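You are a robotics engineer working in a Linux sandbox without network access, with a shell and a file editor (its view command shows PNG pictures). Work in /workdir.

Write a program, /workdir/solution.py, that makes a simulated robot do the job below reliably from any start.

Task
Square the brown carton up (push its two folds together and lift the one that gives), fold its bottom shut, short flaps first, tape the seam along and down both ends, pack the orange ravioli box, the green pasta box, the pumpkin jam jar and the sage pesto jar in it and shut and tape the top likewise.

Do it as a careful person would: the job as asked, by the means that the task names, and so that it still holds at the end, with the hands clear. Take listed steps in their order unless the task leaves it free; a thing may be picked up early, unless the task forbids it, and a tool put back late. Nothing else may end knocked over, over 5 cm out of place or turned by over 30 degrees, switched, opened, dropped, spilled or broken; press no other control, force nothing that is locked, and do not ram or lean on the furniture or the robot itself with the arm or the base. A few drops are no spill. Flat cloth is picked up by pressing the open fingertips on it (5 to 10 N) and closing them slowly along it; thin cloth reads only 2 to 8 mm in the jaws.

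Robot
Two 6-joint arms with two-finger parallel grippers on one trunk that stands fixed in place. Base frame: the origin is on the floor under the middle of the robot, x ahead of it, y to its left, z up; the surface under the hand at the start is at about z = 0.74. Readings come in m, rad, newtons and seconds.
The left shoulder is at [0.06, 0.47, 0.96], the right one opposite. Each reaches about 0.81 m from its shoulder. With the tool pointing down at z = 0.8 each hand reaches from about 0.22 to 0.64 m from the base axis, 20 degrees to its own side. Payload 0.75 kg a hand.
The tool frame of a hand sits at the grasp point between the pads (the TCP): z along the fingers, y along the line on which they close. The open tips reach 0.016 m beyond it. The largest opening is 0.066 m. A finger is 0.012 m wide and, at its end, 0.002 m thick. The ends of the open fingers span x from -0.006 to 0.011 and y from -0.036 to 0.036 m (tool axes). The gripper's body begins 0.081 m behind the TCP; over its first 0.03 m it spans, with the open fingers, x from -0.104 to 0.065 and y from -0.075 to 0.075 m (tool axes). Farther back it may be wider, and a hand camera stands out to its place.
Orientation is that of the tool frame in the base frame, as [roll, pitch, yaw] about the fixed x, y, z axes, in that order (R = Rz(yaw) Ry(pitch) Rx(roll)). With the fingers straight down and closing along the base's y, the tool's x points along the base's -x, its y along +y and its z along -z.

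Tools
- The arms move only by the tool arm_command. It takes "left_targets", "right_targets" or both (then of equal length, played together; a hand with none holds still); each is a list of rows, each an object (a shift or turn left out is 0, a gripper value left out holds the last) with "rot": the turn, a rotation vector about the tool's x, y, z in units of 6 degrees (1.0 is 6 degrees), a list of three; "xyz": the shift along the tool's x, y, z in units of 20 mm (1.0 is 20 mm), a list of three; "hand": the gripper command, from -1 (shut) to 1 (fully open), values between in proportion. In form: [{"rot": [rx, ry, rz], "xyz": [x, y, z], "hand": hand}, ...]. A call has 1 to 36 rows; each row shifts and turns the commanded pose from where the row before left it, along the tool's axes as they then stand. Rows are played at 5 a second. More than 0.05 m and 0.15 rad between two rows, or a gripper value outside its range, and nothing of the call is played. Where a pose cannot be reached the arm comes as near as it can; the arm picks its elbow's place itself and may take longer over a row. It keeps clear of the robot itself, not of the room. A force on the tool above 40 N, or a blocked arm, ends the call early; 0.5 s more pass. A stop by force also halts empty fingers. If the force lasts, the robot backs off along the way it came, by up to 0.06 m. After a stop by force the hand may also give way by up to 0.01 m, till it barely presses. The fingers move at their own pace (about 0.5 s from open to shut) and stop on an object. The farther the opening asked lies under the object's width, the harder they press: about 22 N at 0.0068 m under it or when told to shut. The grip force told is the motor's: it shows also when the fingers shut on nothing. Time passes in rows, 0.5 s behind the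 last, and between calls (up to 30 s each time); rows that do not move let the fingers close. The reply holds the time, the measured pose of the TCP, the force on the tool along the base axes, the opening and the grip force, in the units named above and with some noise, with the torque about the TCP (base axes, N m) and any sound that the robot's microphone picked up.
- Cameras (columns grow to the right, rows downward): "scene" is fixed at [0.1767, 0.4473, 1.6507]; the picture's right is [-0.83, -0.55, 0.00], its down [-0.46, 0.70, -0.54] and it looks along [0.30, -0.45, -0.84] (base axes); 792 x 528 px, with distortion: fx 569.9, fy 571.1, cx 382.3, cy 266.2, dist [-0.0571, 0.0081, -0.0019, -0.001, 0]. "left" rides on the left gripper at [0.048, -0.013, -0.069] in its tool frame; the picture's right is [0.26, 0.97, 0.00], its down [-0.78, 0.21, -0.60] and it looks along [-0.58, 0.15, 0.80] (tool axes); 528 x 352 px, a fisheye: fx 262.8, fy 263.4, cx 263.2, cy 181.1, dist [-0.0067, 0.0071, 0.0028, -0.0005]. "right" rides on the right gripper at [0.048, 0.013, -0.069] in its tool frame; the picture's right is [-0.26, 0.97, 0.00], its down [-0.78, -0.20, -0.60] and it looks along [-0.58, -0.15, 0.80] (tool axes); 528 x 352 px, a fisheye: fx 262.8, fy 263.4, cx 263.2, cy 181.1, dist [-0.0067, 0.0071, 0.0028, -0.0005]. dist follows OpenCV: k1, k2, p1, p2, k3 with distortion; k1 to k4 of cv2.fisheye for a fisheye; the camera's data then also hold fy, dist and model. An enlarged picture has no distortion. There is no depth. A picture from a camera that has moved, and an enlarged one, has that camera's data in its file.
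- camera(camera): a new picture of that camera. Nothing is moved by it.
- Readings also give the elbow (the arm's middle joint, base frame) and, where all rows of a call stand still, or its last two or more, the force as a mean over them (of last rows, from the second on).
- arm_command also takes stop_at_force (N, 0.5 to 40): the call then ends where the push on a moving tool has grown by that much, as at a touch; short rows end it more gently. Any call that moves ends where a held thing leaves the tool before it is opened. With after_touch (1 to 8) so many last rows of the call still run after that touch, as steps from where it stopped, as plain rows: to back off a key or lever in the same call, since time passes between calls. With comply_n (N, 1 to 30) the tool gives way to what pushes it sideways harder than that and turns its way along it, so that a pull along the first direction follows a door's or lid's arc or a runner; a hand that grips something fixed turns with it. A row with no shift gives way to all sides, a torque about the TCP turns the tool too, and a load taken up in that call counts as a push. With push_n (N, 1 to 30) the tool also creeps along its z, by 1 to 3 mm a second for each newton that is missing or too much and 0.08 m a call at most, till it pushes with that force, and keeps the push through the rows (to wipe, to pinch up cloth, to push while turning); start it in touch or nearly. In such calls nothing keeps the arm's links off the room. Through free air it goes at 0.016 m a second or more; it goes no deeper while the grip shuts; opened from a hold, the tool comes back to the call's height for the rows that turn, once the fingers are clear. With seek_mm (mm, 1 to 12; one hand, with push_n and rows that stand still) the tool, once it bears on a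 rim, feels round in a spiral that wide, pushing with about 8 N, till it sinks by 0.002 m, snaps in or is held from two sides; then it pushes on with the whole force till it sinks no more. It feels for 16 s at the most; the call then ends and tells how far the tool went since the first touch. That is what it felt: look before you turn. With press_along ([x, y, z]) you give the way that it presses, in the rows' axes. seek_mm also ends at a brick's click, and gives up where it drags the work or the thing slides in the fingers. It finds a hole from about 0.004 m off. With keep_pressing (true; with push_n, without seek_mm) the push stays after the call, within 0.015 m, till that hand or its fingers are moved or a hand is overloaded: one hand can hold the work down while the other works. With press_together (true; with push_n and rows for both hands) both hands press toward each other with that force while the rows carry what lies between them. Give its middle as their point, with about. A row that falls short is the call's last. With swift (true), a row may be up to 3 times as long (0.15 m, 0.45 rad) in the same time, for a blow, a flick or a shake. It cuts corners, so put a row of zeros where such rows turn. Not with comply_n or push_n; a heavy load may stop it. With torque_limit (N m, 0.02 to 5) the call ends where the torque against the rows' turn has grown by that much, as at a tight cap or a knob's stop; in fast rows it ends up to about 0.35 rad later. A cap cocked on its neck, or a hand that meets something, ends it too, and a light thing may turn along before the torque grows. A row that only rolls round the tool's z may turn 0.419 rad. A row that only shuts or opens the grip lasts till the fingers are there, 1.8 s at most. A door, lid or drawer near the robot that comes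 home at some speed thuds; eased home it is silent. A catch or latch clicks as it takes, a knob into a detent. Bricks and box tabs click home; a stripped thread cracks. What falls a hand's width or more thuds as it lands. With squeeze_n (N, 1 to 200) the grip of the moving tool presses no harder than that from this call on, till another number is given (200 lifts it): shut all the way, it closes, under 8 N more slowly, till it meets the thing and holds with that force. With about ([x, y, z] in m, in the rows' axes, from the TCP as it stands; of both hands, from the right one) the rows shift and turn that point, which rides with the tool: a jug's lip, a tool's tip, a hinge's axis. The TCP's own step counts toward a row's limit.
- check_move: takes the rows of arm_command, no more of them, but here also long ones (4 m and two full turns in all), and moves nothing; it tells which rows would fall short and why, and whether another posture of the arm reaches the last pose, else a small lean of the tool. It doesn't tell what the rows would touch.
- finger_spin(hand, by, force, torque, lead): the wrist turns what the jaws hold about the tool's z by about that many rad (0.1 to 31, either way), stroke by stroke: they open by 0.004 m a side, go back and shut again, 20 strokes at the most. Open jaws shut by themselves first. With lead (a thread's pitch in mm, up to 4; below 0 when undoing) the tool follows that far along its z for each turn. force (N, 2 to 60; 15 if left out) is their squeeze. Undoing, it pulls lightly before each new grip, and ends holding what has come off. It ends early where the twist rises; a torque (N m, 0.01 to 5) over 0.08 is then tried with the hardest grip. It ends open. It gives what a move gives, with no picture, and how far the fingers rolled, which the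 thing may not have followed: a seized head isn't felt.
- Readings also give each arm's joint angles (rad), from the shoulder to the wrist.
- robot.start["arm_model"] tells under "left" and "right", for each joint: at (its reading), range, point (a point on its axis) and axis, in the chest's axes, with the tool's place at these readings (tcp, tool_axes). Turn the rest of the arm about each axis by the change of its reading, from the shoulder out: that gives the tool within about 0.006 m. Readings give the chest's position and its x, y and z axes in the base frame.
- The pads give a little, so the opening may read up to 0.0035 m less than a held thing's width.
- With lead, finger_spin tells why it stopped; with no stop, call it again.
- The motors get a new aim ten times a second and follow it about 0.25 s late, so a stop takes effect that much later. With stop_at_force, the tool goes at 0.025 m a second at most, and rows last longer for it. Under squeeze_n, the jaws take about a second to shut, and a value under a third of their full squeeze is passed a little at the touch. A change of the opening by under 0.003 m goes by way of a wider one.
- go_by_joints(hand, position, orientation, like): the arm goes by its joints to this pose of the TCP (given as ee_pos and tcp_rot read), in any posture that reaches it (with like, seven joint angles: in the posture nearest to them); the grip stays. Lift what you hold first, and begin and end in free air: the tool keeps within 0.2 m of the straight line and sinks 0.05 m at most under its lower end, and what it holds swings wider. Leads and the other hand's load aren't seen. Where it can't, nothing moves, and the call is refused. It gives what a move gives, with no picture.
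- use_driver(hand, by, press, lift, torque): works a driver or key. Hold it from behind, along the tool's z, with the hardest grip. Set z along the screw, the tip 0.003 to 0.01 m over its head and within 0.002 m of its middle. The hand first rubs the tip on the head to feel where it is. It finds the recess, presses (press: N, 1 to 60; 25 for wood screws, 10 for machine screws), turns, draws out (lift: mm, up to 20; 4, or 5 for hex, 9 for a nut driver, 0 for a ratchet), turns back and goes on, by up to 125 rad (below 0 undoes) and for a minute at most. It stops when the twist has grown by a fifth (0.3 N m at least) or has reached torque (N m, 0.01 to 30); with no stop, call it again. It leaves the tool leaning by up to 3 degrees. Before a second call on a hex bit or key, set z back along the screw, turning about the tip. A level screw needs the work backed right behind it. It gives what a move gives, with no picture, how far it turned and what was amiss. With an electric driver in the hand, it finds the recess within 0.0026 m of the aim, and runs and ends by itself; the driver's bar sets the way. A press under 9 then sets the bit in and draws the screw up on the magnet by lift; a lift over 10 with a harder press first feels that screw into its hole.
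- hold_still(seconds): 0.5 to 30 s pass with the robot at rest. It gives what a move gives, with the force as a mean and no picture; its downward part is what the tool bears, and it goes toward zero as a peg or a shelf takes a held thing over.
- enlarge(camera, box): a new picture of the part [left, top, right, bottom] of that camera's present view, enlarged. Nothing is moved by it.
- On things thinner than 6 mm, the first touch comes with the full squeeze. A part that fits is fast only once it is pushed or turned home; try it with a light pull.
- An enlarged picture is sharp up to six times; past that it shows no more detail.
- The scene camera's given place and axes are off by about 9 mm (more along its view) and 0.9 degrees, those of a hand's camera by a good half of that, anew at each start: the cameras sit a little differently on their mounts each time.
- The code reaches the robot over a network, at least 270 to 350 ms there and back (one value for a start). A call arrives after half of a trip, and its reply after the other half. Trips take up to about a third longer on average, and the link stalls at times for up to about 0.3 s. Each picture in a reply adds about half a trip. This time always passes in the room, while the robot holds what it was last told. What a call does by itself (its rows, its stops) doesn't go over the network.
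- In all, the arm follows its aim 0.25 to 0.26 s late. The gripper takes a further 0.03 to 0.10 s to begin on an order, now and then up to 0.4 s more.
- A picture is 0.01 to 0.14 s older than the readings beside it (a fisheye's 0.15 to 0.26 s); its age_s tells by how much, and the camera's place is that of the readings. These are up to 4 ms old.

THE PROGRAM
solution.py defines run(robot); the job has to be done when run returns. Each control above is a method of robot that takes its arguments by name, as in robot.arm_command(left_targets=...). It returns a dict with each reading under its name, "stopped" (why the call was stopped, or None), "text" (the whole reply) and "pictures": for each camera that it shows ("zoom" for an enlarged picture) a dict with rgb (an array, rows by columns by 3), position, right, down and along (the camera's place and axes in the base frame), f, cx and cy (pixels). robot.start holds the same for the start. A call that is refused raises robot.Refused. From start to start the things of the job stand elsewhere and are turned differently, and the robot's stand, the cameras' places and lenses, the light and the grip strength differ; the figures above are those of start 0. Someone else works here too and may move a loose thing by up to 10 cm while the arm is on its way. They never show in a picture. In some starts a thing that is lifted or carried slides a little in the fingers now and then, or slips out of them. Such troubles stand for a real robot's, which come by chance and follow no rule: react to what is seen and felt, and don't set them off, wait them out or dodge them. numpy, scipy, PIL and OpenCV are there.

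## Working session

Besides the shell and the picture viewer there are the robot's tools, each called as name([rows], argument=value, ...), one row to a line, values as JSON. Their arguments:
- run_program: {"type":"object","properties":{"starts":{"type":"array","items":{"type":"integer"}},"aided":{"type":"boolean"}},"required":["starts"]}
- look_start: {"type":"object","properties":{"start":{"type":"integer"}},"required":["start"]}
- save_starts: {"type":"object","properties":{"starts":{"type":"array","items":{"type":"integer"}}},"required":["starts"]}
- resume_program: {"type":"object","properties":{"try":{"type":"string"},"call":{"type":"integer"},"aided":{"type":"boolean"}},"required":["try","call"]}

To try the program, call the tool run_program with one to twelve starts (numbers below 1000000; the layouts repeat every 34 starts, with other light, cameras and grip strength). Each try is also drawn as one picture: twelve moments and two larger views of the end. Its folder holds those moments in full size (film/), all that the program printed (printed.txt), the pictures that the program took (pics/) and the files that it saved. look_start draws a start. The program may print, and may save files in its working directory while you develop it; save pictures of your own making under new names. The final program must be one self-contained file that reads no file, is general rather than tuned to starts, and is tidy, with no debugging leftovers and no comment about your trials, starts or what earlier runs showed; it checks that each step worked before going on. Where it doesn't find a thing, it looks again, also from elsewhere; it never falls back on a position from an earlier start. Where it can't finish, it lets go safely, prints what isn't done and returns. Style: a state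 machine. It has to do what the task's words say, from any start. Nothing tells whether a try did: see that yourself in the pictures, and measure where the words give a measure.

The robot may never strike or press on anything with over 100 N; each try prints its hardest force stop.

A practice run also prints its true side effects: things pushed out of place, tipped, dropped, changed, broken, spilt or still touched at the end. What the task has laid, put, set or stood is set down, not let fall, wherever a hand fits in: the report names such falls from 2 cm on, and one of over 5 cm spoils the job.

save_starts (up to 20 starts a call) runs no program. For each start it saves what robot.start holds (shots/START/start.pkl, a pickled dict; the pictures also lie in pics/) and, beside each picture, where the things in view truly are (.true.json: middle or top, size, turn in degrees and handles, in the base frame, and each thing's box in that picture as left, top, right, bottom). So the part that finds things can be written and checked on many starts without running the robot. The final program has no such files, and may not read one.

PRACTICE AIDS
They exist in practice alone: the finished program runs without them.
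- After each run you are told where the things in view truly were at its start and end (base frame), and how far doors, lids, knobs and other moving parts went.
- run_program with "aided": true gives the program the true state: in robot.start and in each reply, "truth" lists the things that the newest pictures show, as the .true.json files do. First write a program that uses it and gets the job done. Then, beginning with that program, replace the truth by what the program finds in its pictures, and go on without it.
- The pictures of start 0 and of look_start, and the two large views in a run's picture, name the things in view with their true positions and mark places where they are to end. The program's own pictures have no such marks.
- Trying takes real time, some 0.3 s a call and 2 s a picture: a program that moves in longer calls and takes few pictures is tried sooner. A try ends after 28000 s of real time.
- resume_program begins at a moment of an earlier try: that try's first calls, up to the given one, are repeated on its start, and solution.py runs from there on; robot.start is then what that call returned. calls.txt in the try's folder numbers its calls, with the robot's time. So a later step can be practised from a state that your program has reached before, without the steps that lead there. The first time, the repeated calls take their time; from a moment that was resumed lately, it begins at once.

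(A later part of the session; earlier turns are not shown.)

```bash
cd /workdir; sed -n 276,650p src/d_job.py
```

```text
        rig.follow(lambda s: swung(0.5 + 0.5 * s, slant), learn=0.7)
        self.note("swung", self.right.opening)
        rig.go(lifted(by_flap(end, 93, slant), 0.012), pace=0.01, learn=0.7)
        rig.go(lifted(by_flap(end, 90, slant), -0.003), pace=SLOW)
        self.note("down")
        rig.grip(self.right, 0.04)
        return "review"

    def line_up(self):
        """Bring the carton to the work spot, with its corners square."""
        for tries in range(9):
            box = self.box
            empty = box.stance == ON_FLAPS and box.flaps[:2].max() < 20
            if not (box.near(self.spot, 0.028 + 0.004 * tries, 7 + 0.6 * tries) and gun_stretch(box) < 0.574 + 0.003 * tries
                    and gap_between(outline(box, WIDTH / 2 + CARD, HALF), outline(self.board, 0.1, 0.15)) > 0.008):
                if empty:
                    self.shift(box.at(self.spot))
                else:
                    self.slide(box.at(self.spot), min(22, 11 + 4 * tries + 5 * (box.stance == UPRIGHT)))
            elif abs(box.corner - 91) > 3 + tries / 3 and empty:
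                self.true_up(1 if box.corner < 90 else -1)
            else:
                return "hold_seam" if box.taped else "fold_short_flap"
        raise Trouble("the carton does not line up")

    def by_long_flap(self, wall, along=0.0):
        """The right jaws on an upright long flap, turned back by what they were seen to twist the carton."""
        return by_flap(Place(wall.point(0, along, PINCH), wall.yaw - self.twist), 90, 0)[1]

    def shift(self, goal):
        """Lift the open carton by its near flap, and set it down at a goal."""
        rig = self.rig
        grasp, end = ((None, self.by_long_flap(box.long_wall(-1))) for box in (self.box, goal))
        rig.enter((None, grasp[1].moved(0.08 * Z).opened(OPEN)), end)
        rig.reach(lifted(grasp, 0.05), grasp)
        rig.grip(self.right, 0.0, 3)
        rig.go(lifted(grasp, 0.018), lifted(end, 0.018), pace=0.01, learn=1.0)
        rig.go(lifted(end, -0.003), pace=SLOW)
        rig.grip(self.right, 0.04)
        self.box = goal
        self.twist = np.clip(self.twist + self.find_carton().yaw - goal.yaw, -9, 9)

    def true_up(self, side):
        """Hold one long flap and push the other long wall along, a little past square, for the corners spring back."""
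        rig, box = self.rig, self.box
        held = box.long_wall(side)
        grasp = self.by_long_flap(held, -0.04).opened(OPEN)
        beside = on_corner(held, side, box.corner, 0.03)[0]
        rig.enter((beside.moved(0.14 * Z + 0.02 * held.v), grasp.moved(0.08 * Z)), (beside, grasp))
        rig.reach((beside, grasp.moved(0.05 * Z)), (beside, grasp), pace=0.025)
        rig.grip(self.right, 0.0, 3)
        rig.insist(lambda s: on_corner(held, side, mix(box.corner - 10 * side, 91 + self.spring[side] * side, s)), 2, SLOW)
        self.note("pushed")
        rig.go(on_corner(held, side, 90 - 10 * side, 0.02), pace=SLOW)
        rig.grip(self.right, 0.04)
        self.box = Carton(Place(held.point(-side * WIDTH / 2), held.yaw), ON_FLAPS, 91, box.flaps)
        self.spring[side] = np.clip(self.spring[side] + side * (91 - self.find_carton().corner), -3, 15)

    # Shutting one end

    def fold_short_flap(self):
        """One hand folds a short flap far over, the right one first; the other keeps the light carton from sliding."""
        rig, box = self.rig, self.box
        standing = [k for k in (1, 0) if box.flaps[2 + k] < 64]
        if not standing:
            return "fold_far_flap"
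        if 6 < box.flaps[1] < 28:
            return "spread_flap"
        higher = 0.011 * (self.retry(f"short flap {standing[0]}", 5) % 2)

        def hands(angle, off, gap):
            pair = on_ends(box, gap)
            pair[standing[0]] = on_short_flaps(box, angle, off, higher)[standing[0]]
            return pair

        def folding(s):
            angle = 138 * ramp(s, 0.1, 1)
            return hands(angle, mix(0.028, 0.004, ramp(s, 0, 0.2)), 0)
        wide = hands(0, 0.028, 0.028)
        rig.enter(raised(wide), wide, *samples(folding, 36))
        rig.reach(wide, pace=0.025)
        rig.go(folding(0), pace=SLOW, learn=0.7)
        if not rig.insist(folding, 5, 0.009):
            raise Trouble("a short flap jams")
        self.note("bent")
        rig.wait(8)
        rig.follow(lambda s: hands(mix(138, 92, s), 0.004 + 0.02 * s * s, 0.02 * ramp(s, 0.5, 1)), 0.012, learn=1.0)
        upright, box.flaps[2 + standing[0]] = box.flaps.copy(), 80
        self.suspects = [Carton(box, box.stance, corner, upright) for corner in (70, 110)] * (box.stance == ON_FLAPS)
        seen = self.find_carton()
        in_line = seen.near(self.spot, 0.055, 15) and abs(seen.corner - box.corner) < 8 and gun_stretch(seen) < 0.582
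        return "fold_short_flap" if in_line else "line_up"

    def fold(self, pair, angle, force):
        """Shut a long flap that stands at an angle, with a hand at pair(angle, distance from the flap), and bear on it."""
        def path(s):
            now = mix(angle - 15, 80, s)
            return pair(now, mix(0.018, 0.004, ramp(now, angle, max(35, angle + 10))))
        rig = self.rig
        rig.go(path(0), pace=0.009)
        for part in range(5):
            moved = rig.follow(lambda s: path((part + s) / 5), 0.009, learn=0.6)
            self.note("fold", *[arm.force for arm in rig.arms])
            if not moved or max(norm(arm.point - arm.aim.point) for arm in rig.arms) > 0.019:
                raise Trouble("a long flap jams")
        rig.bear(pair(90, 0.01), force, 0.03)

    def fold_far_flap(self):
        """The short flaps spring up and would jam the far one, so the right hand holds them down meanwhile."""
        rig, box = self.rig, self.box
        self.retry("the long flaps", 7)
        far, tuck = box.flaps[1], box.flaps[:2].max() < 28
        edge = FLAP * cos(box.flaps[2:].min()) - CARD
        start = outside(on_far_flap, box, far)[0], (between_short_flaps(box, edge + 0.02, 0.035) if tuck
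                                                    else on_near_wall(box).moved(-0.02 * box.u))
        rig.enter(raised(start), start, (on_far_flap(box, 90, 0)[0], start[1]))
        rig.reach(start, pace=0.025)
        if not tuck:
            rig.go((None, on_near_wall(box)), pace=SLOW, learn=0.7)
        else:
            rig.go((None, between_short_flaps(box, edge - 0.013, 0.035)), pace=SLOW, learn=1.0)
            rig.grip(self.right, OPEN)
            self.note("clamped", self.right.opening, self.right.force, self.right.point - box.point(up=HEIGHT / 2))
            for up in np.linspace(edge - 0.013, -0.023, 5)[1:]:
                rig.go((None, between_short_flaps(box, up, OPEN)), pace=0.004, learn=0.6)
                self.note("held", self.right.opening, self.right.force, self.right.point - box.point(up=HEIGHT / 2))
                if self.right.force[2] > 25:
                    break
        self.suspects = [Carton(box, box.stance, box.corner, [box.flaps[0], angle, 80, 80]) for angle in (15, 50)]
        self.fold(lambda angle, off: on_far_flap(box, angle, off), far, 15)
        self.note("far", self.left.point - on_far_flap(box, 90, 0.004)[0].point)
        if tuck:
            rig.grip(self.right, 0.03)
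        else:
            rig.go((None, start[1]), pace=SLOW)
        box.flaps[1:] = 90
        if self.find_carton([self.right]).flaps[1] < 78:
            raise Trouble("the far flap is not shut")
        return "fold_near_flap"

    def fold_near_flap(self):
        """The left hand still bears on the far flap, which keeps the short ones down and the carton in place."""
        rig, box = self.rig, self.box
        start = outside(on_near_flap, box, box.flaps[0])
        rig.enter(raised(start), start, on_near_flap(box, 90, 0))
        rig.reach(start, pace=0.025)
        self.suspects = [Carton(box, box.stance, box.corner, [angle, 50, 85, 85]) for angle in (box.flaps[0], 50)]
        self.fold(lambda angle, off: on_near_flap(box, angle, off), box.flaps[0], 13)
        self.note("near", self.right.point - on_near_flap(box, 90, 0.004)[1].point)
        return "hold_flaps"

    def hold_flaps(self):
        """The left hand takes over both long flaps, so that the right one is free for the tape gun."""
        rig, box = self.rig, self.box
        rig.grip(self.right, 0.02)
        rig.follow(lambda s: on_far_flap(box, mix(90, 35, s), 0.004 + 0.02 * s * s), 0.012, learn=1.0)
        above = astride_seam(box, 25, 0.015)
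        rig.reach(lifted(on_far_flap(box, 35, 0.024), 0.04), lifted(above, 0.02), above)
        self.note("above")
        rig.insist(lambda s: astride_seam(box, mix(25, 83, s), mix(0.015, 0.007, ramp(s, 0, 0.3))), 3, SLOW)
        rig.bear(astride_seam(box, 90, 0.011), 20, 0.03)
        rig.go((None, self.right.aim.moved(0.04 * Z)), pace=0.01, learn=1.0)
        box.flaps[:] = 90
        if self.find_carton([self.right]).flaps[:2].min() < 78:
            raise Trouble("the long flaps are not shut")
        return "fetch_gun"

    def hold_seam(self):
        """The left hand steadies a carton whose tape is to be mended."""
        above = astride_seam(self.box, 90, 0.035)
        self.rig.enter(raised(above), above)
        self.rig.reach(above, pace=0.025)
        self.rig.bear(astride_seam(self.box, 90, 0.011), 20, 0.03)
        return "fetch_gun"

    # Taping

    def near_gun(self, grasp, posture):
        """Bring the right hand over the tape gun's handle, at grasp(gun); the gun."""
        rig, right = self.rig, self.right
        for _ in range(4):
            gun = self.eyes.gun(self.gun or self.home, 60 if self.gun else 180)
            rig.swing((None, right.solve(grasp(gun).moved(0.16 * Z), posture)), (None, grasp(gun).opening))
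            gun = self.home_in(right, gun, grasp, lambda sight, last: self.eyes.gun_in(sight, last, 20), (0.075, 0.065))
            if gun:
                return gun
        raise Trouble("the tape gun is not where it was seen")

    def fetch_gun(self):
        rig, right, box = self.rig, self.right, self.box
        self.suspects = [Carton(box, box.stance, box.corner, [50, 50, 85, 85])]
        self.retry("fetching the tape gun", 7)
        self.way = np.sign(right.postures(on_handle(self.gun, 1))[0][5])
        gun = self.near_gun(lambda gun: on_gun(right, gun, self.way), rolled_over(self.way))
        grip = on_gun(right, gun, self.way)
        rig.reach((None, grip))
        for _ in range(4):
            rig.grip(right, 0.0, 6, squeeze_n=12)
            if right.squeeze > 6:
                break
        self.gun, self.home = None, self.home or gun
        rig.go((None, grip.moved(0.11 * Z + 0.025 * gun.u).opened(None)), pace=0.012)
        rig.go((None, grip.moved(0.26 * Z + 0.025 * gun.u).opened(0.0)), learn=1.0)
        rig.grip(right, 0.0, 3, squeeze_n=200)
        self.note("gun up", right.opening)
        self.check_gun()
        return "tape_start"

    def check_gun(self):
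        if not 0.012 < self.right.opening < 0.03:
            raise Trouble("the tape gun is not held right")

    def at_seam(self, along, up, rake):
        """The right hand's aim for a station of the roller."""
        return with_gun(self.box, along, up, rake).moved(self.lead + self.box.u * np.interp(along, [0.04, HALF, WALL], [0, 0.009, 0.017]))

    def sight(self, along, up, rake):
        """Show the roller to the left hand's camera, and lead the right hand by what the roller is off."""
        for higher in (0, 0.014):
            self.rig.reach((None, self.at_seam(along, up + higher, rake)))
            self.check_gun()
            roller = self.eyes.roller(self.box)
            if roller is not None and norm(self.right.point - roller) < 0.075:
                self.lead = self.right.point - roller
                self.note("lead", self.lead @ self.box.axes)
                return

    def dab(self, aim, normal, first, limit):
        """Press the roller on till tape is heard to come off the roll; how far off the face that was, or None."""
        rig, heard, opening = self.rig, self.rig.sounds.count("rip"), self.right.opening
        for off in np.arange(first, limit, -0.003):
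            moved = rig.go((None, aim.moved(normal * off, -normal)), pace=SLOW, learn=0.5)
            if rig.sounds.count("rip") > heard:
                return off
            if not moved or self.right.opening > opening + 0.002 or self.right.force @ normal > 27 - 16 * normal[2]:
                break
        self.note("miss", off, self.right.opening - opening)
        return None

    def dabs(self, stations, normal, stand_off, search=(0,), sure=1, limit=-0.033):
        """Dab the tape on one face where it is wanted, also beside the stations till some dabs have taken; whether any did."""
        rig, first, count, clear = self.rig, stand_off - 0.004, 0, 0.024 if normal @ Z == 0 else -1
        for station in stations:
            way = np.copysign(min(abs(station[0]), HALF) - min(0, station[1]), station[0])
            if np.abs(np.subtract(self.bare, way)).min() > 0.025:
                continue
            self.check_gun()
            for aside in search[:None if count < sure else 1]:
                aim = self.at_seam(*station).moved(aside * self.box.u)
                rig.reach((None, aim.moved(normal * stand_off)), within=0.004)
                off = self.dab(aim, normal, first, limit)
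                self.note(str([round(x * 1000) if abs(x) < 1 else round(x) for x in station]) + f" {int(off is not None)}{'SNAP' * rig.sounds.count('snap')}", off or 0, aside)
                if off is None:
                    limit = min(limit, max(limit - 0.007, -0.033))
                else:
                    count, first, limit, stand_off = count + 1, off + 0.009, off - 0.021, max(clear, off + 0.022)
                rig.go((None, aim.moved(normal * stand_off)), pace=0.01, learn=1.0)
                if off is not None:
                    self.lead = self.lead + aside * self.box.u
                    break
        return count > 0 or self.box.taped

    def tape_start(self):
        rig, box = self.rig, self.box
        self.lead = NONE
        self.right.work_at(HELD_ROLLER)
        rig.enter(*[(None, self.at_seam(*station)) for station in (
            (-WALL - 0.04, 0.08, 0), (-WALL, -0.05, -55), (0, 0, 18), (WALL, 0, 68))])
        self.sight(-WALL - 0.02, 0.055, -55)
        if norm(self.lead) > 0.018:
            self.sight(-WALL - 0.02, 0.045, -55)
        if abs(self.lead @ box.u) > 0.042:
            raise Trouble("the tape gun hangs askew")
        rig.travel((None, self.at_seam(-WALL - 0.03, 0.02, -55)))
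        again, rig.sounds = self.retry("taping", 4), ""
        if not self.dabs([(-WALL, up, -55) for up in (-0.042, -0.025, -0.009)], -box.v, 0.028, (0, 0.015, -0.015)) and not again:
            raise Trouble("no tape sticks to the first end wall")
        rig.travel((None, self.at_seam(-WALL - 0.014, -0.008, -10)), (None, self.at_seam(-WALL - 0.012, 0.035, 0)))
        self.sight(-0.1, 0.036, 18)
        self.dabs([(along, ROLLER, 18) for along in (-0.094, -0.068)], Z, 0.018)
        self.sight(-0.042, 0.03, 18)
        if not self.dabs([(along, ROLLER, 18) for along in (-0.042, -0.016)], Z, 0.014):
            raise Trouble("no tape sticks to the flaps")
        box.flaps[:], box.taped = 90, True
        self.sight(-0.016, 0.03, 18)
        return "hold_beside"

    def hold_beside(self):
        rig, box = self.rig, self.box
        rig.go((self.left.aim.moved(0.05 * Z), None), pace=0.012, learn=1.0)
        rig.reach(beside_seam(box, 0.05), beside_seam(box, 0.015))
        rig.bear(beside_seam(box, 0.004), 18)
        return "tape_end"

    def tape_end(self):
        rig = self.rig
        self.dabs([(along, ROLLER, 18) for along in (0.012, 0.04, 0.068, 0.092, 0.112)], Z, 0.014, (0, 0.014, -0.014), 3)
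        rig.travel((None, self.at_seam(WALL + 0.03, 0.04, 30)), (None, self.at_seam(WALL + 0.04, 0.012, 68)), learn=1.0)
        self.dabs([(WALL, up, 68) for up in (-0.011, -0.027, -0.043)], self.box.v, 0.032, (0, 0.018, -0.016), 2, -0.012)
        return "cut"

    def cut(self):
        self.rig.travel(*[(None, self.at_seam(*station)) for station in (
            (WALL + 0.04, -0.04, 60), (WALL + 0.045, 0.03, 35), (WALL + 0.045, 0.11, 20))])
        self.note("cut")
        return "return_gun"

    def return_gun(self):
        """The gun hangs nose down in the jaws, and swings level as the nose comes to bear on the table."""
        rig, right, home = self.rig, self.right, self.home
        grip = on_gun(right, home, self.way).opened(None)
        rig.go((self.left.aim.moved(0.05 * Z), None), pace=0.012, learn=1.0)
        self.park(self.left)
        rig.rise(CLEAR - 0.03, [right])
        right.work_at(TIP)
        rig.swing((None, right.solve(grip.moved(0.33 * Z), rolled_over(self.way))))
        self.note("over")
        rig.reach((None, grip.moved(0.17 * Z + 0.05 * home.u)))
        rig.go((None, grip.moved(0.1 * Z + 0.025 * home.u)), pace=0.01)
        self.note("nose")
        rig.go((None, grip.moved(0.04 * Z + 0.004 * home.u)), (None, grip), pace=0.01)
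        self.note("laid")
        self.leave_gun(grip)
        return "review" if self.setbacks < SETBACKS else "recover"

    def leave_gun(self, grip):
        """Let go of the tape gun, and see how it lies."""
        self.rig.grip(self.right, 0.05, squeeze_n=200)
        self.rig.reach((None, grip.moved(0.07 * Z).opened(0.05)))
        self.gun = self.eyes.gun_in(self.eyes.close_look(self.right), self.home, 60)

    def straighten_gun(self):
        """Drag the tape gun back to where it belongs."""
        rig, right = self.rig, self.right
        self.retry("laying the tape gun back", 4)
        self.gun = self.near_gun(lambda gun: on_handle(gun, -1), rolled_over(0))
        if not self.gun.near(self.home, 0.02, 10):
            gun = Place(self.gun.middle, self.home.yaw + wrap(self.gun.yaw - self.home.yaw))
            rig.reach((None, on_handle(gun, -1)))
            rig.grip(right, 0.0, 5)
            rig.insist(lambda s: (None, on_handle(gun.toward(self.home, s), -1).moved(0.003 * Z).opened(0.0)), 2, SLOW)
            self.leave_gun(on_handle(self.home, -1))
        return "review"

    # Turning the carton over

    def slide(self, goal, force=11):
        """Take the carton between both hands, and bring it to a goal."""
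        rig, box = self.rig, self.box
        wide = on_ends(box, 0.03)
        rig.enter(raised(wide), wide, *samples(lambda s: on_ends(box.toward(goal, s))))
        rig.reach(wide, on_ends(box, 0.018), pace=0.025)
        rig.go(on_ends(box), on_ends(box, -0.003, 10), pace=SLOW)
        gap = (self.left.point - self.right.point) @ box.v / 2 - HALF - 0.004
        self.note("clamped", gap)

        def carried(s):
            return lifted(on_ends(box.toward(goal, ramp(s, 0.1, 0.9)), gap, force), 0.01 * min(ramp(s, 0, 0.1), ramp(s, 1, 0.9)))
        if not rig.insist(carried, 3, 0.01, learn=0.6):
            raise Trouble("sliding stopped")
        self.note("slid")
        rig.go(on_ends(goal, gap), on_ends(goal, gap + 0.025), pace=SLOW, learn=1.0)
        self.box = goal
        self.find_carton()

    def turn_over(self):
        """Take the carton between two fingertips, and roll both hands half a turn."""
        rig = self.rig
        self.retry("turning the carton over", 4)
        goal = choose_packing_place(self.home, self.board, self.edge)
        self.slide(self.box.at(goal))
        box = self.box
        first, last = Place(box.point(up=-PIVOT), box.yaw), Place(goal.point(up=PIVOT - 0.002), goal.yaw)

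        def rolled(s, gap, force=SQUEEZE):
```

```bash
cd /workdir; ./o 065_start51 turn_over 70 170; ./o 065_start45 . 400 150 | tail -32
```

```text
--- runs/065_start51
== review > turn_over [439] 840s 1250r
[444] clamped -4
[447] slid
 [452] carton OT [400 -212] 11 89 [89 89 90 90] err [-6 -4 -1] 0 0 [-1 -1 0 0]
[459] clamped -5 [-8 20 4] [10 -13 -8]
[460] rolled 218
[461] rolled 221
[462] rolled 225
[463] rolled 221
== turn_over > review [467] 916s 1327r
 [470] carton U [393 -212] -1 90 [2 1 -2 2] err [-5 -4 1] 1 1 [1 1 -1 2]
== review > spread_flap [470] 920s 1337r
[477] spread
== spread_flap > review [480] 947s 1361r
 [484] carton U [397 -213] -1 90 [3 -68 0 2] err [-5 -5 1] 1 1 [2 -3 1 1]
== review > next_good [484] 952s 1369r
 [486] good_in orange l [669 172] 76 err [-3 0 0] 0 t0
== next_good > bring_near [486] 956s 1372r
 [490] good_in orange l [668 185] 71 err [-4 13 0] -5 t0
 [492] good_in orange l NONE
== bring_near > next_good [492] 967s 1381r
 [495] good_in orange l [669 173] 76 err [-3 1 0] 0 t0
== next_good > bring_near [495] 973s 1386r
 [499] good_in orange l [668 187] 71 err [-4 15 0] -5 t0
 [501] good_in orange l [655 192] 36 err [-17 20 0] -40 t0
== bring_near > next_good [501] 982s 1393r
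 [504] good_in orange l [668 173] 76 err [-4 1 0] 0 t0
== next_good > bring_near [504] 988s 1398r
 [508] good_in orange l [669 188] 70 err [-3 16 0] -6 t0
 [510] good_in orange l [654 194] 36 err [-18 22 0] -40 t0
== bring_near > next_good [510] 997s 1406r
 [513] good_in orange l [669 173] 76 err [-3 1 0] 0 t0
== next_good > bring_near [513] 1003s 1412r
 [518] good_in orange l [668 185] 72 err [-4 13 0] -4 t0
 [520] good_in orange l [658 175] 61 err [-14 3 0] -15 t0
== bring_near > next_good [520] 1014s 1422r
 [523] good_in orange l [668 173] 76 err [-4 1 0] 0 t0
== next_good > bring_near [523] 1020s 1427r
 [527] good_in orange l [668 185] 71 err [-4 13 0] -5 t0
 [529] good_in orange l NONE
== bring_near > next_good [529] 1028s 1436r
 [532] good_in orange l [669 173] 76 err [-3 1 0] 0 t0
== next_good > bring_near [532] 1034s 1440r
 [536] good_in orange l [668 187] 71 err [-4 15 0] -5 t0
 [540] good_in orange l [647 200] 34 err [-25 28 0] -42 t0
== bring_near > next_good [540] 1046s 1450r
 [543] good_in orange l [668 173] 76 err [-4 1 0] 0 t0
== next_good > bring_near [543] 1052s 1455r
 [549] good_in orange l [668 187] 71 err [-4 15 0] -5 t0
 [553] good_in orange l NONE
== bring_near > next_good [553] 1066s 1467r
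 [556] good_in orange l [668 173] 77 err [-4 1 0] 1 t0
== next_good > bring_near [556] 1072s 1473r
 [560] good_in orange l [668 185] 71 err [-4 13 0] -5 t0
 [562] good_in orange l [674 194] 69 err [2 22 0] -7 t0
[565] gripped 60
== bring_near > next_good [566] 1089s 1487r
 [569] good_in orange l [668 166] 81 err [-3 1 0] 0 t0
== next_good > bring_near [569] 1095s 1493r
 [575] good_in orange l [666 179] 75 err [-5 14 0] -6 t0
 [579] good_in orange l [670 185] 75 err [-1 20 0] -6 t0
[583] gripped 57
[583] relay [360 10 760] 105.0
 ! 588 [] row 1 (left hand):  40 N 
== bring_near > next_good [589] 1132s 1530r
next_good: no success with the orange ravioli box
== next_good > recover [589] 1132s 1530r
== recover > report [594] 1143s 1538r
Not done: the orange ravioli box is not packed; the green pasta box is not packed; the pumpkin jam jar is not packed; the sage pesto jar is not packed; its top is not shu
== report > None [594] 1143s 1538r
 [952] gun_in NONE
 [954] gun_in NONE
 [956] gun_in NONE
straighten_gun: the tape gun is not to be seen
== straighten_gun > recover [956] 1730s 2288r
== recover > review [961] 1739s 2293r
== review > straighten_gun [961] 1739s 2293r
 [963] gun_in NONE
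 [965] gun_in NONE
 [967] gun_in NONE
 [969] gun_in NONE
 [971] gun_in NONE
 [973] gun_in NONE
straighten_gun: the tape gun is not to be seen
== straighten_gun > recover [973] 1750s 2305r
== recover > review [978] 1759s 2310r
== review > straighten_gun [978] 1759s 2310r
 [980] gun_in NONE
 [982] gun_in NONE
 [984] gun_in NONE
 [986] gun_in NONE
 [988] gun_in NONE
 [990] gun_in NONE
straighten_gun: the tape gun is not to be seen
== straighten_gun > recover [990] 1771s 2324r
== recover > review [995] 1780s 2328r
== review > straighten_gun [995] 1780s 2328r
straighten_gun: no success with laying the tape gun back
== straighten_gun > recover [995] 1780s 2328r
== recover > report [1000] 1788s 2333r
Not done: the tape gun is not back in its place
== report > None [1000] 1788s 2333r
```

```bash
cd /workdir; ./o 065_start40 . 600 170 | tail -75 | head -55; ./o 065_start77 . 600 170 | tail -70 | head -45
```

```text
 [941] carton U [312 -218] 70 89 [-6 -24 79 79] err [1 1 -3] -1 -2 [-5 7 0 0]
== review > line_up [941] 1683s 2146r
 ! 943 ["left hand out of reach, approached as far as the arm can: row 10 (row 10: the arm would meet the robot's body; short by 0.011 m and 0.017 ra"] 
 ! 944 ["left hand out of reach, approached as far as the arm can: row 1 (row 1: the arm would meet the robot's body; short by 0.047 m and 0.017 rad)"] 
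line_up: something is in a hand's way
== line_up > recover [944] 1694s 2151r
 ! 945 ["left hand out of reach, approached as far as the arm can: row 1 (row 1: the arm would meet the robot's body; short by 0.05 m and 0.07 rad)"] 
 ! 947 ["left hand out of reach, approached as far as the arm can: row 1 (row 1: the arm would meet the robot's body; short by 0.032 m and 0.017 rad)"] 
== recover > review [949] 1704s 2157r
 [952] carton U [313 -218] 70 89 [-8 -21 79 80] err [1 0 -3] -1 -1 [-6 11 0 1]
== review > line_up [952] 1708s 2163r
 ! 954 ["left hand out of reach, approached as far as the arm can: row 9 (row 9: the arm would meet the robot's body; short by 0.01 m and 0.0 rad)"] 
 ! 955 ["left hand out of reach, approached as far as the arm can: row 1 (row 1: the arm would meet the robot's body; short by 0.006 m and 0.035 rad)"] 
line_up: something is in a hand's way
== line_up > recover [955] 1718s 2168r
 ! 956 ["left hand out of reach, approached as far as the arm can: row 1 (row 1: the arm would meet the robot's body; short by 0.009 m and 0.017 rad)"] 
== recover > review [960] 1729s 2175r
 [963] carton U [312 -218] 70 89 [-8 -20 79 80] err [1 1 -3] 0 -1 [-7 11 -1 1]
== review > line_up [963] 1733s 2180r
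 ! 965 ["left hand out of reach, approached as far as the arm can: row 9 (row 9: the arm would meet the robot's body; short by 0.006 m and 0.0 rad)"] 
 ! 966 ["left hand out of reach, approached as far as the arm can: row 2 (row 2: the arm would meet the robot's body; short by 0.011 m and 0.0 rad)"] 
line_up: something is in a hand's way
== line_up > recover [966] 1743s 2185r
== recover > review [971] 1755s 2192r
 [974] carton U [311 -219] 70 89 [-7 -22 78 80] err [0 1 -3] -1 -1 [-6 10 -1 1]
== review > line_up [974] 1759s 2197r
 ! 976 ["left hand out of reach, approached as far as the arm can: row 9 (row 9: the arm would meet the robot's body; short by 0.011 m and 0.017 rad)"] 
 ! 977 ["left hand out of reach, approached as far as the arm can: row 2 (row 2: the arm would meet the robot's body; short by 0.005 m and 0.0 rad)"] 
line_up: something is in a hand's way
== line_up > recover [977] 1769s 2203r
== recover > review [982] 1782s 2211r
 [985] carton U [311 -221] 70 89 [-7 -22 78 79] err [-1 1 -3] -1 -1 [-6 10 -1 0]
== review > line_up [985] 1785s 2217r
 ! 987 ["left hand out of reach, approached as far as the arm can: row 9 (row 9: the arm would meet the robot's body; short by 0.01 m and 0.0 rad)"] 
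 ! 988 ["left hand out of reach, approached as far as the arm can: row 2 (row 2: the arm would meet the robot's body; short by 0.007 m and 0.0 rad)"] 
line_up: something is in a hand's way
== line_up > recover [988] 1795s 2222r
== recover > review [993] 1807s 2230r
 [996] carton U [311 -220] 70 90 [-7 -21 77 79] err [-1 1 -3] -1 -1 [-6 11 -2 0]
== review > line_up [996] 1811s 2236r
 ! 998 ["left hand out of reach, approached as far as the arm can: row 9 (row 9: the arm would meet the robot's body; short by 0.008 m and 0.0 rad)"] 
 ! 999 ["left hand out of reach, approached as far as the arm can: row 1 (row 1: the arm would meet the robot's body; short by 0.005 m and 0.0 rad)"] 
line_up: something is in a hand's way
== line_up > recover [999] 1821s 2241r
== recover > review [1004] 1833s 2249r
 [1007] carton U [310 -223] 70 89 [-6 -24 77 79] err [-4 1 -3] 0 -1 [-4 8 -2 0]
== review > line_up [1007] 1837s 2255r
 ! 1009 ["left hand out of reach, approached as far as the arm can: row 9 (row 9: the arm would meet the robot's body; short by 0.01 m and 0.017 rad)"] 
 ! 1010 ["left hand out of reach, approached as far as the arm can: row 2 (row 2: the arm would meet the robot's body; short by 0.004 m and 0.0 rad)"] 
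line_up: something is in a hand's way
== line_up > recover [1010] 1847s 2261r
== recover > review [1015] 1860s 2270r
 [1018] carton U [310 -221] 70 89 [-7 -22 77 79] err [-3 2 -3] 0 -1 [-6 10 -2 0]
== review > line_up [1018] 1863s 2276r
 ! 1020 ["left hand out of reach, approached as far as the arm can: row 9 (row 9: the arm would meet the robot's body; short by 0.013 m and 0.0 rad)"] 
== line_up > recover [876] 1726s 2199r
== recover > review [881] 1739s 2206r
 [884] carton U [305 -213] 63 92 [1 5 84 79] err [-2 1 2] 1 4 [2 -1 -1 0]
== review > line_up [884] 1742s 2212r
 ! 886 ["left hand out of reach, approached as far as the arm can: row 9 (row 9: the arm would meet the robot's body; short by 0.006 m and 0.0 rad)"] 
 ! 887 ["left hand out of reach, approached as far as the arm can: row 1 (row 1: the arm would meet the robot's body; short by 0.005 m and 0.0 rad)"] 
line_up: something is in a hand's way
== line_up > recover [887] 1752s 2217r
== recover > review [892] 1765s 2223r
 [895] carton U [305 -213] 62 92 [1 5 84 79] err [-2 0 2] 1 4 [2 -1 -2 0]
== review > line_up [895] 1768s 2228r
 ! 897 ["left hand out of reach, approached as far as the arm can: row 9 (row 9: the arm would meet the robot's body; short by 0.007 m and 0.0 rad)"] 
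 ! 898 ["left hand out of reach, approached as far as the arm can: row 1 (row 1: the arm would meet the robot's body; short by 0.006 m and 0.017 rad)"] 
line_up: something is in a hand's way
== line_up > recover [898] 1778s 2233r
== recover > review [903] 1791s 2241r
 [906] carton U [305 -214] 62 92 [1 5 85 79] err [-3 1 2] 0 4 [3 -1 -1 0]
== review > line_up [906] 1795s 2246r
 ! 908 ["left hand out of reach, approached as far as the arm can: row 9 (row 9: the arm would meet the robot's body; short by 0.007 m and 0.0 rad)"] 
 ! 909 ["left hand out of reach, approached as far as the arm can: row 1 (row 1: the arm would meet the robot's body; short by 0.012 m and 0.017 rad)"] 
line_up: something is in a hand's way
== line_up > recover [909] 1805s 2251r
 ! 910 ["left hand out of reach, approached as far as the arm can: row 1 (row 1: the arm would meet the robot's body; short by 0.007 m and 0.017 rad)"] 
== recover > review [914] 1817s 2258r
 [917] carton U [305 -214] 62 92 [1 5 85 79] err [-3 0 2] 0 4 [2 -1 -1 0]
== review > line_up [917] 1821s 2263r
 ! 919 ["left hand out of reach, approached as far as the arm can: row 9 (row 9: the arm would meet the robot's body; short by 0.005 m and 0.0 rad)"] 
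 ! 920 ["left hand out of reach, approached as far as the arm can: row 1 (row 1: the arm would meet the robot's body; short by 0.009 m and 0.017 rad)"] 
line_up: something is in a hand's way
== line_up > recover [920] 1831s 2268r
== recover > review [925] 1843s 2274r
 [928] carton U [305 -214] 62 92 [2 5 85 79] err [-3 1 2] 0 4 [3 -1 -1 0]
== review > line_up [928] 1847s 2280r
 ! 930 ["left hand out of reach, approached as far as the arm can: row 9 (row 9: the arm would meet the robot's body; short by 0.006 m and 0.0 rad)"] 
 ! 931 ["left hand out of reach, approached as far as the arm can: row 1 (row 1: the arm would meet the robot's body; short by 0.014 m and 0.017 rad)"] 
line_up: something is in a hand's way
== line_up > recover [931] 1857s 2285r
 ! 932 ["left hand out of reach, approached as far as the arm can: row 1 (row 1: the arm would meet the robot's body; short by 0.009 m and 0.017 rad)"] 
== recover > review [936] 1869s 2291r
 [939] carton U [305 -214] 62 92 [1 5 85 79] err [-3 0 2] 0 5 [3 -1 -1 0]
== review > line_up [939] 1873s 2297r
 ! 941 ["left hand out of reach, approached as far as the arm can: row 9 (row 9: the arm would meet the robot's body; short by 0.006 m and 0.0 rad)"] 
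 ! 942 ["left hand out of reach, approached as far as the arm can: row 1 (row 1: the arm would meet the robot's body; short by 0.008 m and 0.017 rad)"] 
line_up: something is in a hand's way
== line_up > recover [942] 1883s 2302r
```

```bash
cd /workdir; for s in 40 77; do ./o 065_start$s . 900 170 | awk '/sage pesto|good_in sage/{f=1} f' | awk '/line_up: something/{exit} {print}' | tail -50; done
```

```text
[822] in
[824] out
== pack > review [824] 1460s 1947r
 [828] carton U [340 -229] 14 90 [8 -69 2 -1] err [1 4 -4] -1 0 [9 -5 2 -1]
== review > next_good [828] 1466s 1955r
 [830] good_in sage l [483 301] 0 err [-5 -7 0] 48 t0
== next_good > bring_near [830] 1471s 1959r
 [836] good_in sage l [489 310] 0 err [1 2 0] 48 t0
 [839] good_in sage l [490 311] 0 err [2 3 0] 48 t0
[844] gripped 49
[844] relay [340 -10 764] 30.0
== bring_near > next_good [850] 1505s 1988r
 [853] good_in sage l [329 -15] 30 err [-6 5 0] 47 t0
== next_good > pack [853] 1510s 1992r
 [857] good_in sage r [335 -16] 30 err [0 4 0] 47 t0
 [859] good_in sage r [335 -15] 30 err [0 5 0] 47 t0
[864] gripped 49
[867] above
[869] in
[871] out
== pack > review [871] 1545s 2019r
 [875] carton U [341 -229] 14 90 [8 -68 3 -1] err [2 4 -4] 0 0 [9 -4 3 -1]
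== review > line_up [875] 1550s 2027r
 ! 879 [] row 5 (left hand):  40 N 
[879] clamped 2
[882] slid
 [887] carton U [331 -165] 38 90 [5 -69 1 0] err [6 3 -4] -1 0 [6 -6 1 0]
== line_up > fold_short_flap [887] 1576s 2047r
[897] bent
 [903] carton U [332 -165] 38 90 [4 -69 1 79] err [7 4 -4] 0 0 [5 -5 1 -1]
== fold_short_flap > fold_short_flap [903] 1609s 2078r
[913] bent
 [919] carton U [318 -169] 38 89 [-7 -56 78 79] err [0 3 -3] -1 -2 [-6 8 -2 0]
== fold_short_flap > fold_short_flap [919] 1646s 2111r
== fold_short_flap > fold_far_flap [919] 1646s 2111r
[925] clamped 61 [4 6 8] [-24 -18 1]
[926] held 59 [4 5 9] [-24 -18 -3]
[927] held 58 [4 5 7] [-25 -20 -10]
[928] held 59 [4 3 4] [-27 -22 -20]
[929] held 60 [3 3 4] [-28 -22 -24]
[931] fold [3 2 -6] [-1 -3 2]
[932] fold [3 6 -9] [-3 -5 4]
[933] fold [-0 37 -3] [-5 -13 8]
fold_far_flap: a long flap jams
== fold_far_flap > recover [933] 1669s 2132r
== recover > review [938] 1680s 2141r
 [941] carton U [312 -218] 70 89 [-6 -24 79 79] err [1 1 -3] -1 -2 [-5 7 0 0]
== review > line_up [941] 1683s 2146r
 ! 943 ["left hand out of reach, approached as far as the arm can: row 10 (row 10: the arm would meet the robot's body; short by 0.011 m and 0.017 ra"] 
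 ! 944 ["left hand out of reach, approached as far as the arm can: row 1 (row 1: the arm would meet the robot's body; short by 0.047 m and 0.017 rad)"] 
== next_good > bring_near [742] 1455s 1936r
 [746] good_in sage l [409 157] 0 err [0 3 0] 73 t0
 [748] good_in sage l [410 159] 0 err [1 5 0] 73 t0
[751] gripped 49
[751] relay [340 10 764] 30.0
== bring_near > next_good [757] 1482s 1963r
 [760] good_in sage l [333 -2] 30 err [-3 -3 0] 72 t0
== next_good > pack [760] 1487s 1967r
 [766] good_in sage r [337 -2] 30 err [1 -3 0] 72 t0
 [770] good_in sage r [337 -3] 30 err [1 -4 0] 72 t0
[774] gripped 49
[777] above
[779] in
[781] out
== pack > review [781] 1527s 2001r
 [785] carton U [333 -223] 14 93 [-1 -65 2 -1] err [-3 0 1] 0 5 [1 -1 1 -1]
== review > line_up [785] 1533s 2008r
[790] clamped 2
[793] slid
 [798] carton U [333 -180] 33 92 [0 -65 1 0] err [-2 -2 1] 0 5 [1 -1 0 0]
[803] clamped 0
[806] slid
 [811] carton U [336 -168] 39 92 [-1 -66 0 0] err [-1 -2 1] 0 4 [0 -2 -1 0]
== line_up > fold_short_flap [811] 1589s 2065r
[821] bent
 [827] carton U [339 -170] 38 92 [0 -66 1 80] err [-2 -1 2] 0 4 [1 -2 0 1]
== fold_short_flap > fold_short_flap [827] 1623s 2100r
[837] bent
 [843] carton U [339 -169] 38 92 [-1 -66 77 79] err [-1 0 2] 0 5 [1 -2 -1 0]
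== fold_short_flap > fold_short_flap [843] 1661s 2138r
== fold_short_flap > fold_far_flap [843] 1661s 2138r
[849] clamped 64 [3 0 6] [-26 -21 1]
[850] held 63 [1 -1 8] [-26 -21 -4]
[851] held 62 [1 -1 7] [-26 -21 -11]
[852] held 63 [2 -1 9] [-26 -21 -17]
[853] held 64 [2 -1 6] [-26 -21 -24]
[855] fold [-1 6 -4] [-0 -5 4]
[856] fold [2 2 -6] [-0 -4 4]
[857] fold [1 6 3] [-1 -2 4]
[858] fold [-0 2 6] [0 -3 3]
[859] fold [10 -12 4] [-2 -2 3]
[861] far [5 10 9]
 [865] carton U [303 -210] 52 92 [2 17 87 80] err [-6 0 2] 0 4 [3 -2 0 1]
fold_far_flap: the far flap is not shut
== fold_far_flap > recover [865] 1699s 2178r
== recover > review [870] 1711s 2188r
 [873] carton U [305 -213] 63 92 [0 5 85 79] err [-2 1 2] 1 4 [2 -1 -1 0]
== review > line_up [873] 1715s 2193r
 ! 875 ["left hand out of reach, approached as far as the arm can: row 9 (row 9: the arm would meet the robot's body; short by 0.008 m and 0.0 rad)"] 
 ! 876 ["left hand out of reach, approached as far as the arm can: row 3 (row 3: the arm would meet the robot's body; short by 0.004 m and 0.0 rad)"] 
```

```bash
cd /workdir; ./o 065_start45 . 900 150 | grep -n -A14 "cut > return_gun" | tail -24; cat dev/tp.py | head -30; cat dev/log.py | head -20; cat dev/pics.py; cat src/c_moves.py
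```

```text
107- [362] bare [] [21 28 88 91 91 90 87 92 94 93 90 84 81 116 110]
108-== review > turn_over [362] 704s 1078r
109-[367] clamped -2
110-[370] slid
111- [375] carton OT [405 -212] 7 92 [89 90 90 90] err [-5 -2 -1] -1 0 [-1 0 0 0]
112-[382] clamped -1 [-11 26 5] [11 -16 -7]
113-[383] rolled 226
114-[384] rolled 224
--
283:== cut > return_gun [911] 1658s 2230r
284-[916] over
285- ! 917 [] row 10 (right hand): the held thing left the tool; the commanded pose is now th
286-[921] nose
287-[922] laid
288- ! 923 ["right hand out of reach, approached as far as the arm can: row 1 (row 1: the arm can't take that pose from this posture; short by 0.0 m and "
289- [926] gun_in NONE
290-== return_gun > review [926] 1692s 2254r
291-== review > straighten_gun [926] 1692s 2254r
292- [929] gun_in NONE
293- [931] gun_in NONE
294- [933] gun_in NONE
295- [935] gun_in NONE
296- [937] gun_in NONE
297- [939] gun_in NONE
# tp.py RUN... : compact taping story
import sys,glob,re
for a in sys.argv[1:]:
  for d in sorted(glob.glob(f'/workdir/runs/{a}*')):
    print('---',d.split('/')[-1]); s=''
    for l in open(d+'/out.txt'):
        l=' '.join(l.split()).replace('[ ','[')
        if m:=re.match(r'\[(\d+)\] gun up (\d+)',l): s+=f'\n[{m[1]}] up{m[2]} '
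        elif m:=re.match(r'\[\d+\] lead \[(.*?)\]',l): s+='L('+m[1].replace(' ',',')+') '
        elif 'roller NONE' in l: s+='L? '
        elif m:=re.match(r'\[\d+\] \[(-?\d+), (-?\d+), (-?\d+)\] (\d)((?:SNAP)*) (-?\d+) (-?\d+)',l):
            s+=(f'w{m[2]}' if abs(int(m[1]))>120 else m[1])+(f':{m[6]}' if m[4]=='1' else 'x')+(f'a{m[7]}' if m[7]!='0' else '')+'S'*(len(m[5])//4)+' '
        elif m:=re.match(r'\[\d+\] bare \[(.*?)\]',l): s+='BARE['+m[1]+'] '
        elif m:=re.match(r'(tape_\w+|fetch_gun): (.*)',l): s+='!'+m[2][:22]+' '
        elif l.startswith('== turn_over'): s+='TURN '
    print(s.strip())
# log.py RUNDIR from to : calls with tips, forces, stretch
import sys,glob,pickle,numpy as np
from scipy.spatial.transform import Rotation as R
run=sorted(glob.glob(f'/workdir/runs/{sys.argv[1]}*'))[-1]; a,b=map(int,sys.argv[2:4]); hs=sys.argv[4:] or ['left','right']
for n,c,k,r,A in pickle.load(open(run+'/log.pkl','rb'))['log']:
    if a<=n<=b and c not in('camera','enlarge'):
        s=f'{n}'
        for h in hs:
            p=np.array(r[h+'_ee_pos']); M=R.from_euler('xyz',r[h+'_tcp_rot']).as_matrix(); w=p-0.1997*M[:,2]-[0.06,0.47 if h=='left' else -0.47,0.96]
            s+=f" | {(A[h][1]*1000).round().astype(int)} e{((A[h][1]-A[h][0])*1000).round().astype(int)} F{np.round(r[h+'_force']).astype(int)} s{np.linalg.norm(w)*1000:.0f}"
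        print(' '.join(s.split()),(r['stopped'] or '')[:70])
# pics.py RUN cols width crop(l,t,r,b or -) calls... : pictures of those calls -> tmp/a.png
import sys,glob,pickle
from PIL import Image,ImageDraw
run=sorted(glob.glob(f'/workdir/runs/{sys.argv[1]}*'))[-1]; cols=int(sys.argv[2]); w=int(sys.argv[3]); crop=None if sys.argv[4]=='-' else tuple(map(int,sys.argv[4].split(',')))
calls=[e[0] for e in pickle.load(open(run+'/log.pkl','rb'))['log'] if e[1] in('camera','enlarge')]
fs=sorted((f for f in glob.glob(run+"/pics/*.png") if not f.split("/")[-1].startswith("000")),key=lambda f:int(f.split("/")[-1].split("_")[0])); M=dict(zip(calls[::-1],fs[::-1]))
ims=[]
for a in sys.argv[5:]:
    for n in ([k for k in calls if int(a.split("-")[0])<=k<=int(a.split("-")[1])] if "-" in a else [min(calls,key=lambda k:abs(k-int(a)))]):
        im=Image.open(M[n]).convert('RGB')
        if crop and 'scene' in M[n]: im=im.crop(crop)
        im=im.resize((w,int(w*im.height/im.width)),Image.LANCZOS); ImageDraw.Draw(im).text((2,2),str(n),fill=(0,255,0),font_size=16); ims.append(im)
h=max(i.height for i in ims); W=Image.new('RGB',(cols*w,h*((len(ims)+cols-1)//cols)))
for j,im in enumerate(ims): W.paste(im,((j%cols)*w,(j//cols)*h))
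W.save('/workdir/tmp/a.png')


# ------------------------------------------------------------------------------- hands on the carton

SQUEEZE = 13
GRIP_DEPTH = 0.019                          # from the top of a good down to the fingertips
GUN_GRIP = np.array([-0.05, -0.0167, 0])    # on the handle, in the gun's axes
HELD_GUN = turn(Z, 180) @ turn(Y, 47) @ np.diag([-1.0, 1, -1])      # the hanging gun's axes, in the tool's axes
HELD_ROLLER = np.array([0.137, 0.038, 0.14])


def lifted(pair, height):
    return [aim and aim.moved(Z * height) for aim in pair]


def raised(pair, z=CLEAR):
    return [aim and aim.moved(Z * max(0, z - aim.point[2])) for aim in pair]


def samples(path, count=12):
    return [path(s) for s in np.linspace(0, 1, count + 1)]


def resting(arm):
    return Aim([0.27, 0.42 * arm.side, 1.05], leaning(-X, 0), opening=OPEN)


def corner_at(diagonal):
    """The angle to which the carton's corners have opened when its two folds are a diagonal apart."""
    return np.degrees(np.arccos((diagonal ** 2 - LENGTH ** 2 - WIDTH ** 2) / (2 * LENGTH * WIDTH)))


def on_flat(flat, up, force=0.0):
    """A fingertip of each hand on the flat carton."""
    return [Aim(at_height(flat.point(0, along), TABLE + 0.011 + up), leaning(np.sign(along) * flat.v, lean), -Z * force, 0.0)
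            for along, lean in ((0.155, 25), (-0.09, 5))]


def on_folds(fold, v, angle, tilt, force):
    """Both hands in the grooves of the folds of a carton opened to an angle, its left fold lifted by a tilt."""
    slope = angle - tilt
    crease = fold - v * LENGTH
    left = crease + LENGTH * (v * cos(tilt) + Z * sin(tilt)) - Z * 0.008 * ramp(tilt, 0, 10)
    right = at_height(crease - v * (WIDTH * cos(slope) + 0.011), TABLE + WIDTH * sin(slope) - mix(0.005, 0.012, ramp(angle, 45, 65)))
    push = unit(left - right) * force
    return (Aim(left, leaning(v, np.clip(max(slope - 33, tilt - 10), 22, 52)), -0.6 * push - Z * force * ramp(tilt, 3, 0), 0.04),
            Aim(right, leaning(-v, max(15, tilt - 30)), push, 0.04))


def on_corner(held, side, corner, gap=0.0):
    """The shut left fingertips on the left wall, across from the middle of the long wall that is held (1: the far one)."""
    point = held.point(-side * 0.12 * sin(corner), side * 0.12 * cos(corner) + HALF + gap, 0.025)
    return Aim(point, leaning(held.v, 36), opening=0.0), None


def on_ends(box, gap=0.0, force=0.0):
    """The open fingertips of both hands against the end walls."""
    normal = turn(Z, box.corner - 90) @ box.v
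    return [Aim(box.point(0, side * LENGTH / 2, 0.02) + side * normal * (CARD + 0.004 + gap), leaning(side * normal, 31),
                -side * box.v * force, OPEN) for side in (1, -1)]


def on_pivots(place, roll, gap=0.0, force=0.0):
    """The shut fingertips edge on against the end walls, rolled about the level line through a place."""
    pair = []
    for side, first, last in ((1, 22, 31), (-1, 26, 36)):
        slope = mix(first, last, roll / 180) * cos(roll) - side * 8 * sin(roll)
        axes = turn(place.v, -roll) @ leaning(side * place.v, 90 - slope) @ turn(Z, -90)
        pair.append(Aim(place.point(0, side * (HALF + 0.001 + gap)), axes, -side * place.v * force, 0.0))
    return pair


def by_flap(place, tilt, slant, opening=None):
    """The right jaws across the edge of a long flap, which is level at a tilt of 0 and upright at 90."""
    axes = place.axes @ turn(Y, tilt) @ tool_axes([cos(slant), sin(slant), 0], -Y)
    return None, Aim(place.middle, axes, opening=opening)


def on_flap(hinge, inward, angle, radius, off):
    """A point off the outer face of a flap that is folded inward from upright by an angle."""
    return hinge + radius * (Z * cos(angle) + inward * sin(angle)) + off * (Z * sin(angle) - inward * cos(angle))


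def on_short_flaps(box, angle, off, higher):
    """The shut fingers on both short flaps, turned so that they pass between the long ones."""
    pair, radius = [], np.interp(angle, [55, 90, 138], [0.044 + higher, 0.035 + higher / 2, 0.046])
    for side in (1, -1):
        axes = leaning(side * box.v, mix(32, 17, ramp(angle, 80, 145))) @ turn(Z, -90 * side)
        hinge = box.point(0, side * LENGTH / 2, HEIGHT / 2 - CARD)
        pair.append(Aim(on_flap(hinge, -side * box.v, angle, radius, off), axes, opening=0.0))
    return pair


def on_far_flap(box, angle, off):
    """The nearer fingertip of the open left hand on the far flap."""
    hinge = box.point(WIDTH / 2 + 0.034, 0.06 + 0.015 * ramp(angle, 60, 90), HEIGHT / 2)
    point = on_flap(hinge, -box.u, angle, mix(0.054, 0.046, ramp(angle, 30, 90)), off)
    return Aim(point, leaning(box.v, 36 + 6 * ramp(angle, 60, 90)), opening=OPEN), None


def on_near_flap(box, angle, off):
    """Both right fingertips on the near flap."""
    point = on_flap(box.point(-WIDTH / 2, 0.03, HEIGHT / 2), box.u, angle, mix(0.06, 0.05, ramp(angle, 30, 90)), off)
    return None, Aim(point, leaning(-box.u, mix(22, 38, ramp(angle, 0, 60))), opening=OPEN)


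def outside(hand, box, angle):
    """A hand well outside its long flap, which stands at an angle."""
    return [aim and aim.moved(side * 0.04 * ramp(-angle, 5, 55) * box.u)
            for aim, side in zip(hand(box, angle - 15, 0.018), (1, -1))]


def on_near_wall(box):
    """Both right fingertips as a stop for the near wall."""
    return Aim(box.point(-WIDTH / 2 - CARD - 0.008, 0.045, 0.02), leaning(-box.u, 31), opening=OPEN)


def between_short_flaps(box, up, opening):
    """The right fingers in the gap between the short flaps' ends, clear of both long flaps."""
    return Aim(box.point(-0.034, 0, HEIGHT / 2 + up), leaning(-box.u, 0), opening=opening)


def in_long_flaps(box, angle, off):
    """The shut fingers inside the long flaps, bent outward by an angle: the left at the near one."""
    near, far = (on_flap(box.point(side * WIDTH / 2, along, HEIGHT / 2), side * box.u, angle, 0.054, off)
                 for side, along in ((-1, 0.035), (1, 0.005)))
    return Aim(near, leaning(box.v, 46), opening=0.0), Aim(far, leaning(-box.v, 25), opening=0.0)


def astride_seam(box, angle, off):
    """The left fingertips across the left end of the seam, the farther one on the far flap."""
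    opening = mix(OPEN, 0.052, ramp(angle, 50, 90))
    point = on_flap(box.point(WIDTH / 2 - opening / 2, 0.08, HEIGHT / 2), -box.u, angle, 0.048, off)
    return Aim(point, leaning(box.v, 42), opening=opening), None


def beside_seam(box, off):
    """The shut left fingers on the far flap, leant out of the tape gun's way."""
    point = box.point(0.052, 0.02, HEIGHT / 2 + CARD + off)
    return Aim(point, leaning(turn(Z, 50) @ box.u, 50), opening=0.0), None


def with_gun(box, along, up, rake):
    """The tape gun's roller over the seam, up from the carton's top; the handle is raked forward by an angle.

    The gun can swivel in the jaws to one side, so it is leant to the other, where its handle lies on the camera.
    """
    nose = -Z * cos(rake) - box.v * sin(rake)
    lean = np.interp(along, [-HALF, -0.1, 0.1, HALF], [0, 2, 6, 12])
    axes = np.column_stack([nose, np.cross(-box.u, nose), -box.u]) @ turn(Y, lean) @ HELD_GUN.T
    return Aim(box.point(0, along, HEIGHT / 2 + CARD + up), axes)


def on_handle(gun, side):
    """The jaws from above across the tape gun's handle, with the camera on the side of its nose (1) or its end (-1)."""
    return Aim(gun.point(*GUN_GRIP) - Z * (TIP[2] + 0.001), leaning(side * gun.u, 0), opening=0.05)


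def rolled_over(way):
    """The right arm's posture over the tape gun, with the wrist rolled one way (1), the other (-1) or not (0)."""
    return np.array([0, 0, 1.3, 0, 1.4, 2.8 * way])


def on_gun(arm, gun, way):
    """The jaws across the tape gun's handle for taping, rolled over as far as the wrist allows."""
    aim = on_handle(gun, 1)
    beyond = max(0, way * arm.solve(aim, rolled_over(way))[5] - 3.0)
    return Aim(aim.point, turn(Z, way * np.degrees(beyond)) @ aim.axes, opening=0.05)


def hand_corners(aim):
    """The outermost points of the fingers, the gripper's rail, its motor and its camera."""
    corners = [[x, y, -0.091] for x in (-0.022, 0.022) for y in (-0.075, 0.075)]
    corners += [[x, y, -0.1] for x in (-0.112, 0.065) for y in (-0.021, 0.021)]
    corners += [[0, side * y, z] for side in (-1, 1) for y, z in ((0.036, 0), (0.05, -0.05))]
    return aim.point + np.array(corners) @ aim.axes.T


def on_good(good, side, lean, sideways=0.0):
    """The open jaws across a good, the wrist leant toward a side that is square to the closing line."""
    axes = leaning(side, lean) @ turn(X, sideways)
    point = at_height(good.middle, good.middle[2] + good.size[2] / 2 - GRIP_DEPTH - 0.004 * sin(lean) - 0.02 * sin(abs(sideways)))
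    return Aim(point + level(axes[:, 2]) * 0.008, axes, opening=OPEN)


def in_carton(box, good, across, along, lean, tilt):
    """The right hand with a good just over the carton's floor, the wrist tilted away from the nearer end wall."""
    axes = turn(box.u, np.copysign(tilt, along)) @ leaning(-box.u, lean)
    height = good.size @ [abs(sin(lean)) / 2, sin(tilt) / 2, cos(tilt)] - GRIP_DEPTH * cos(tilt)
    return Aim(at_height(box.point(across, along), TABLE + 2 * CARD + height + 0.001), axes)
```

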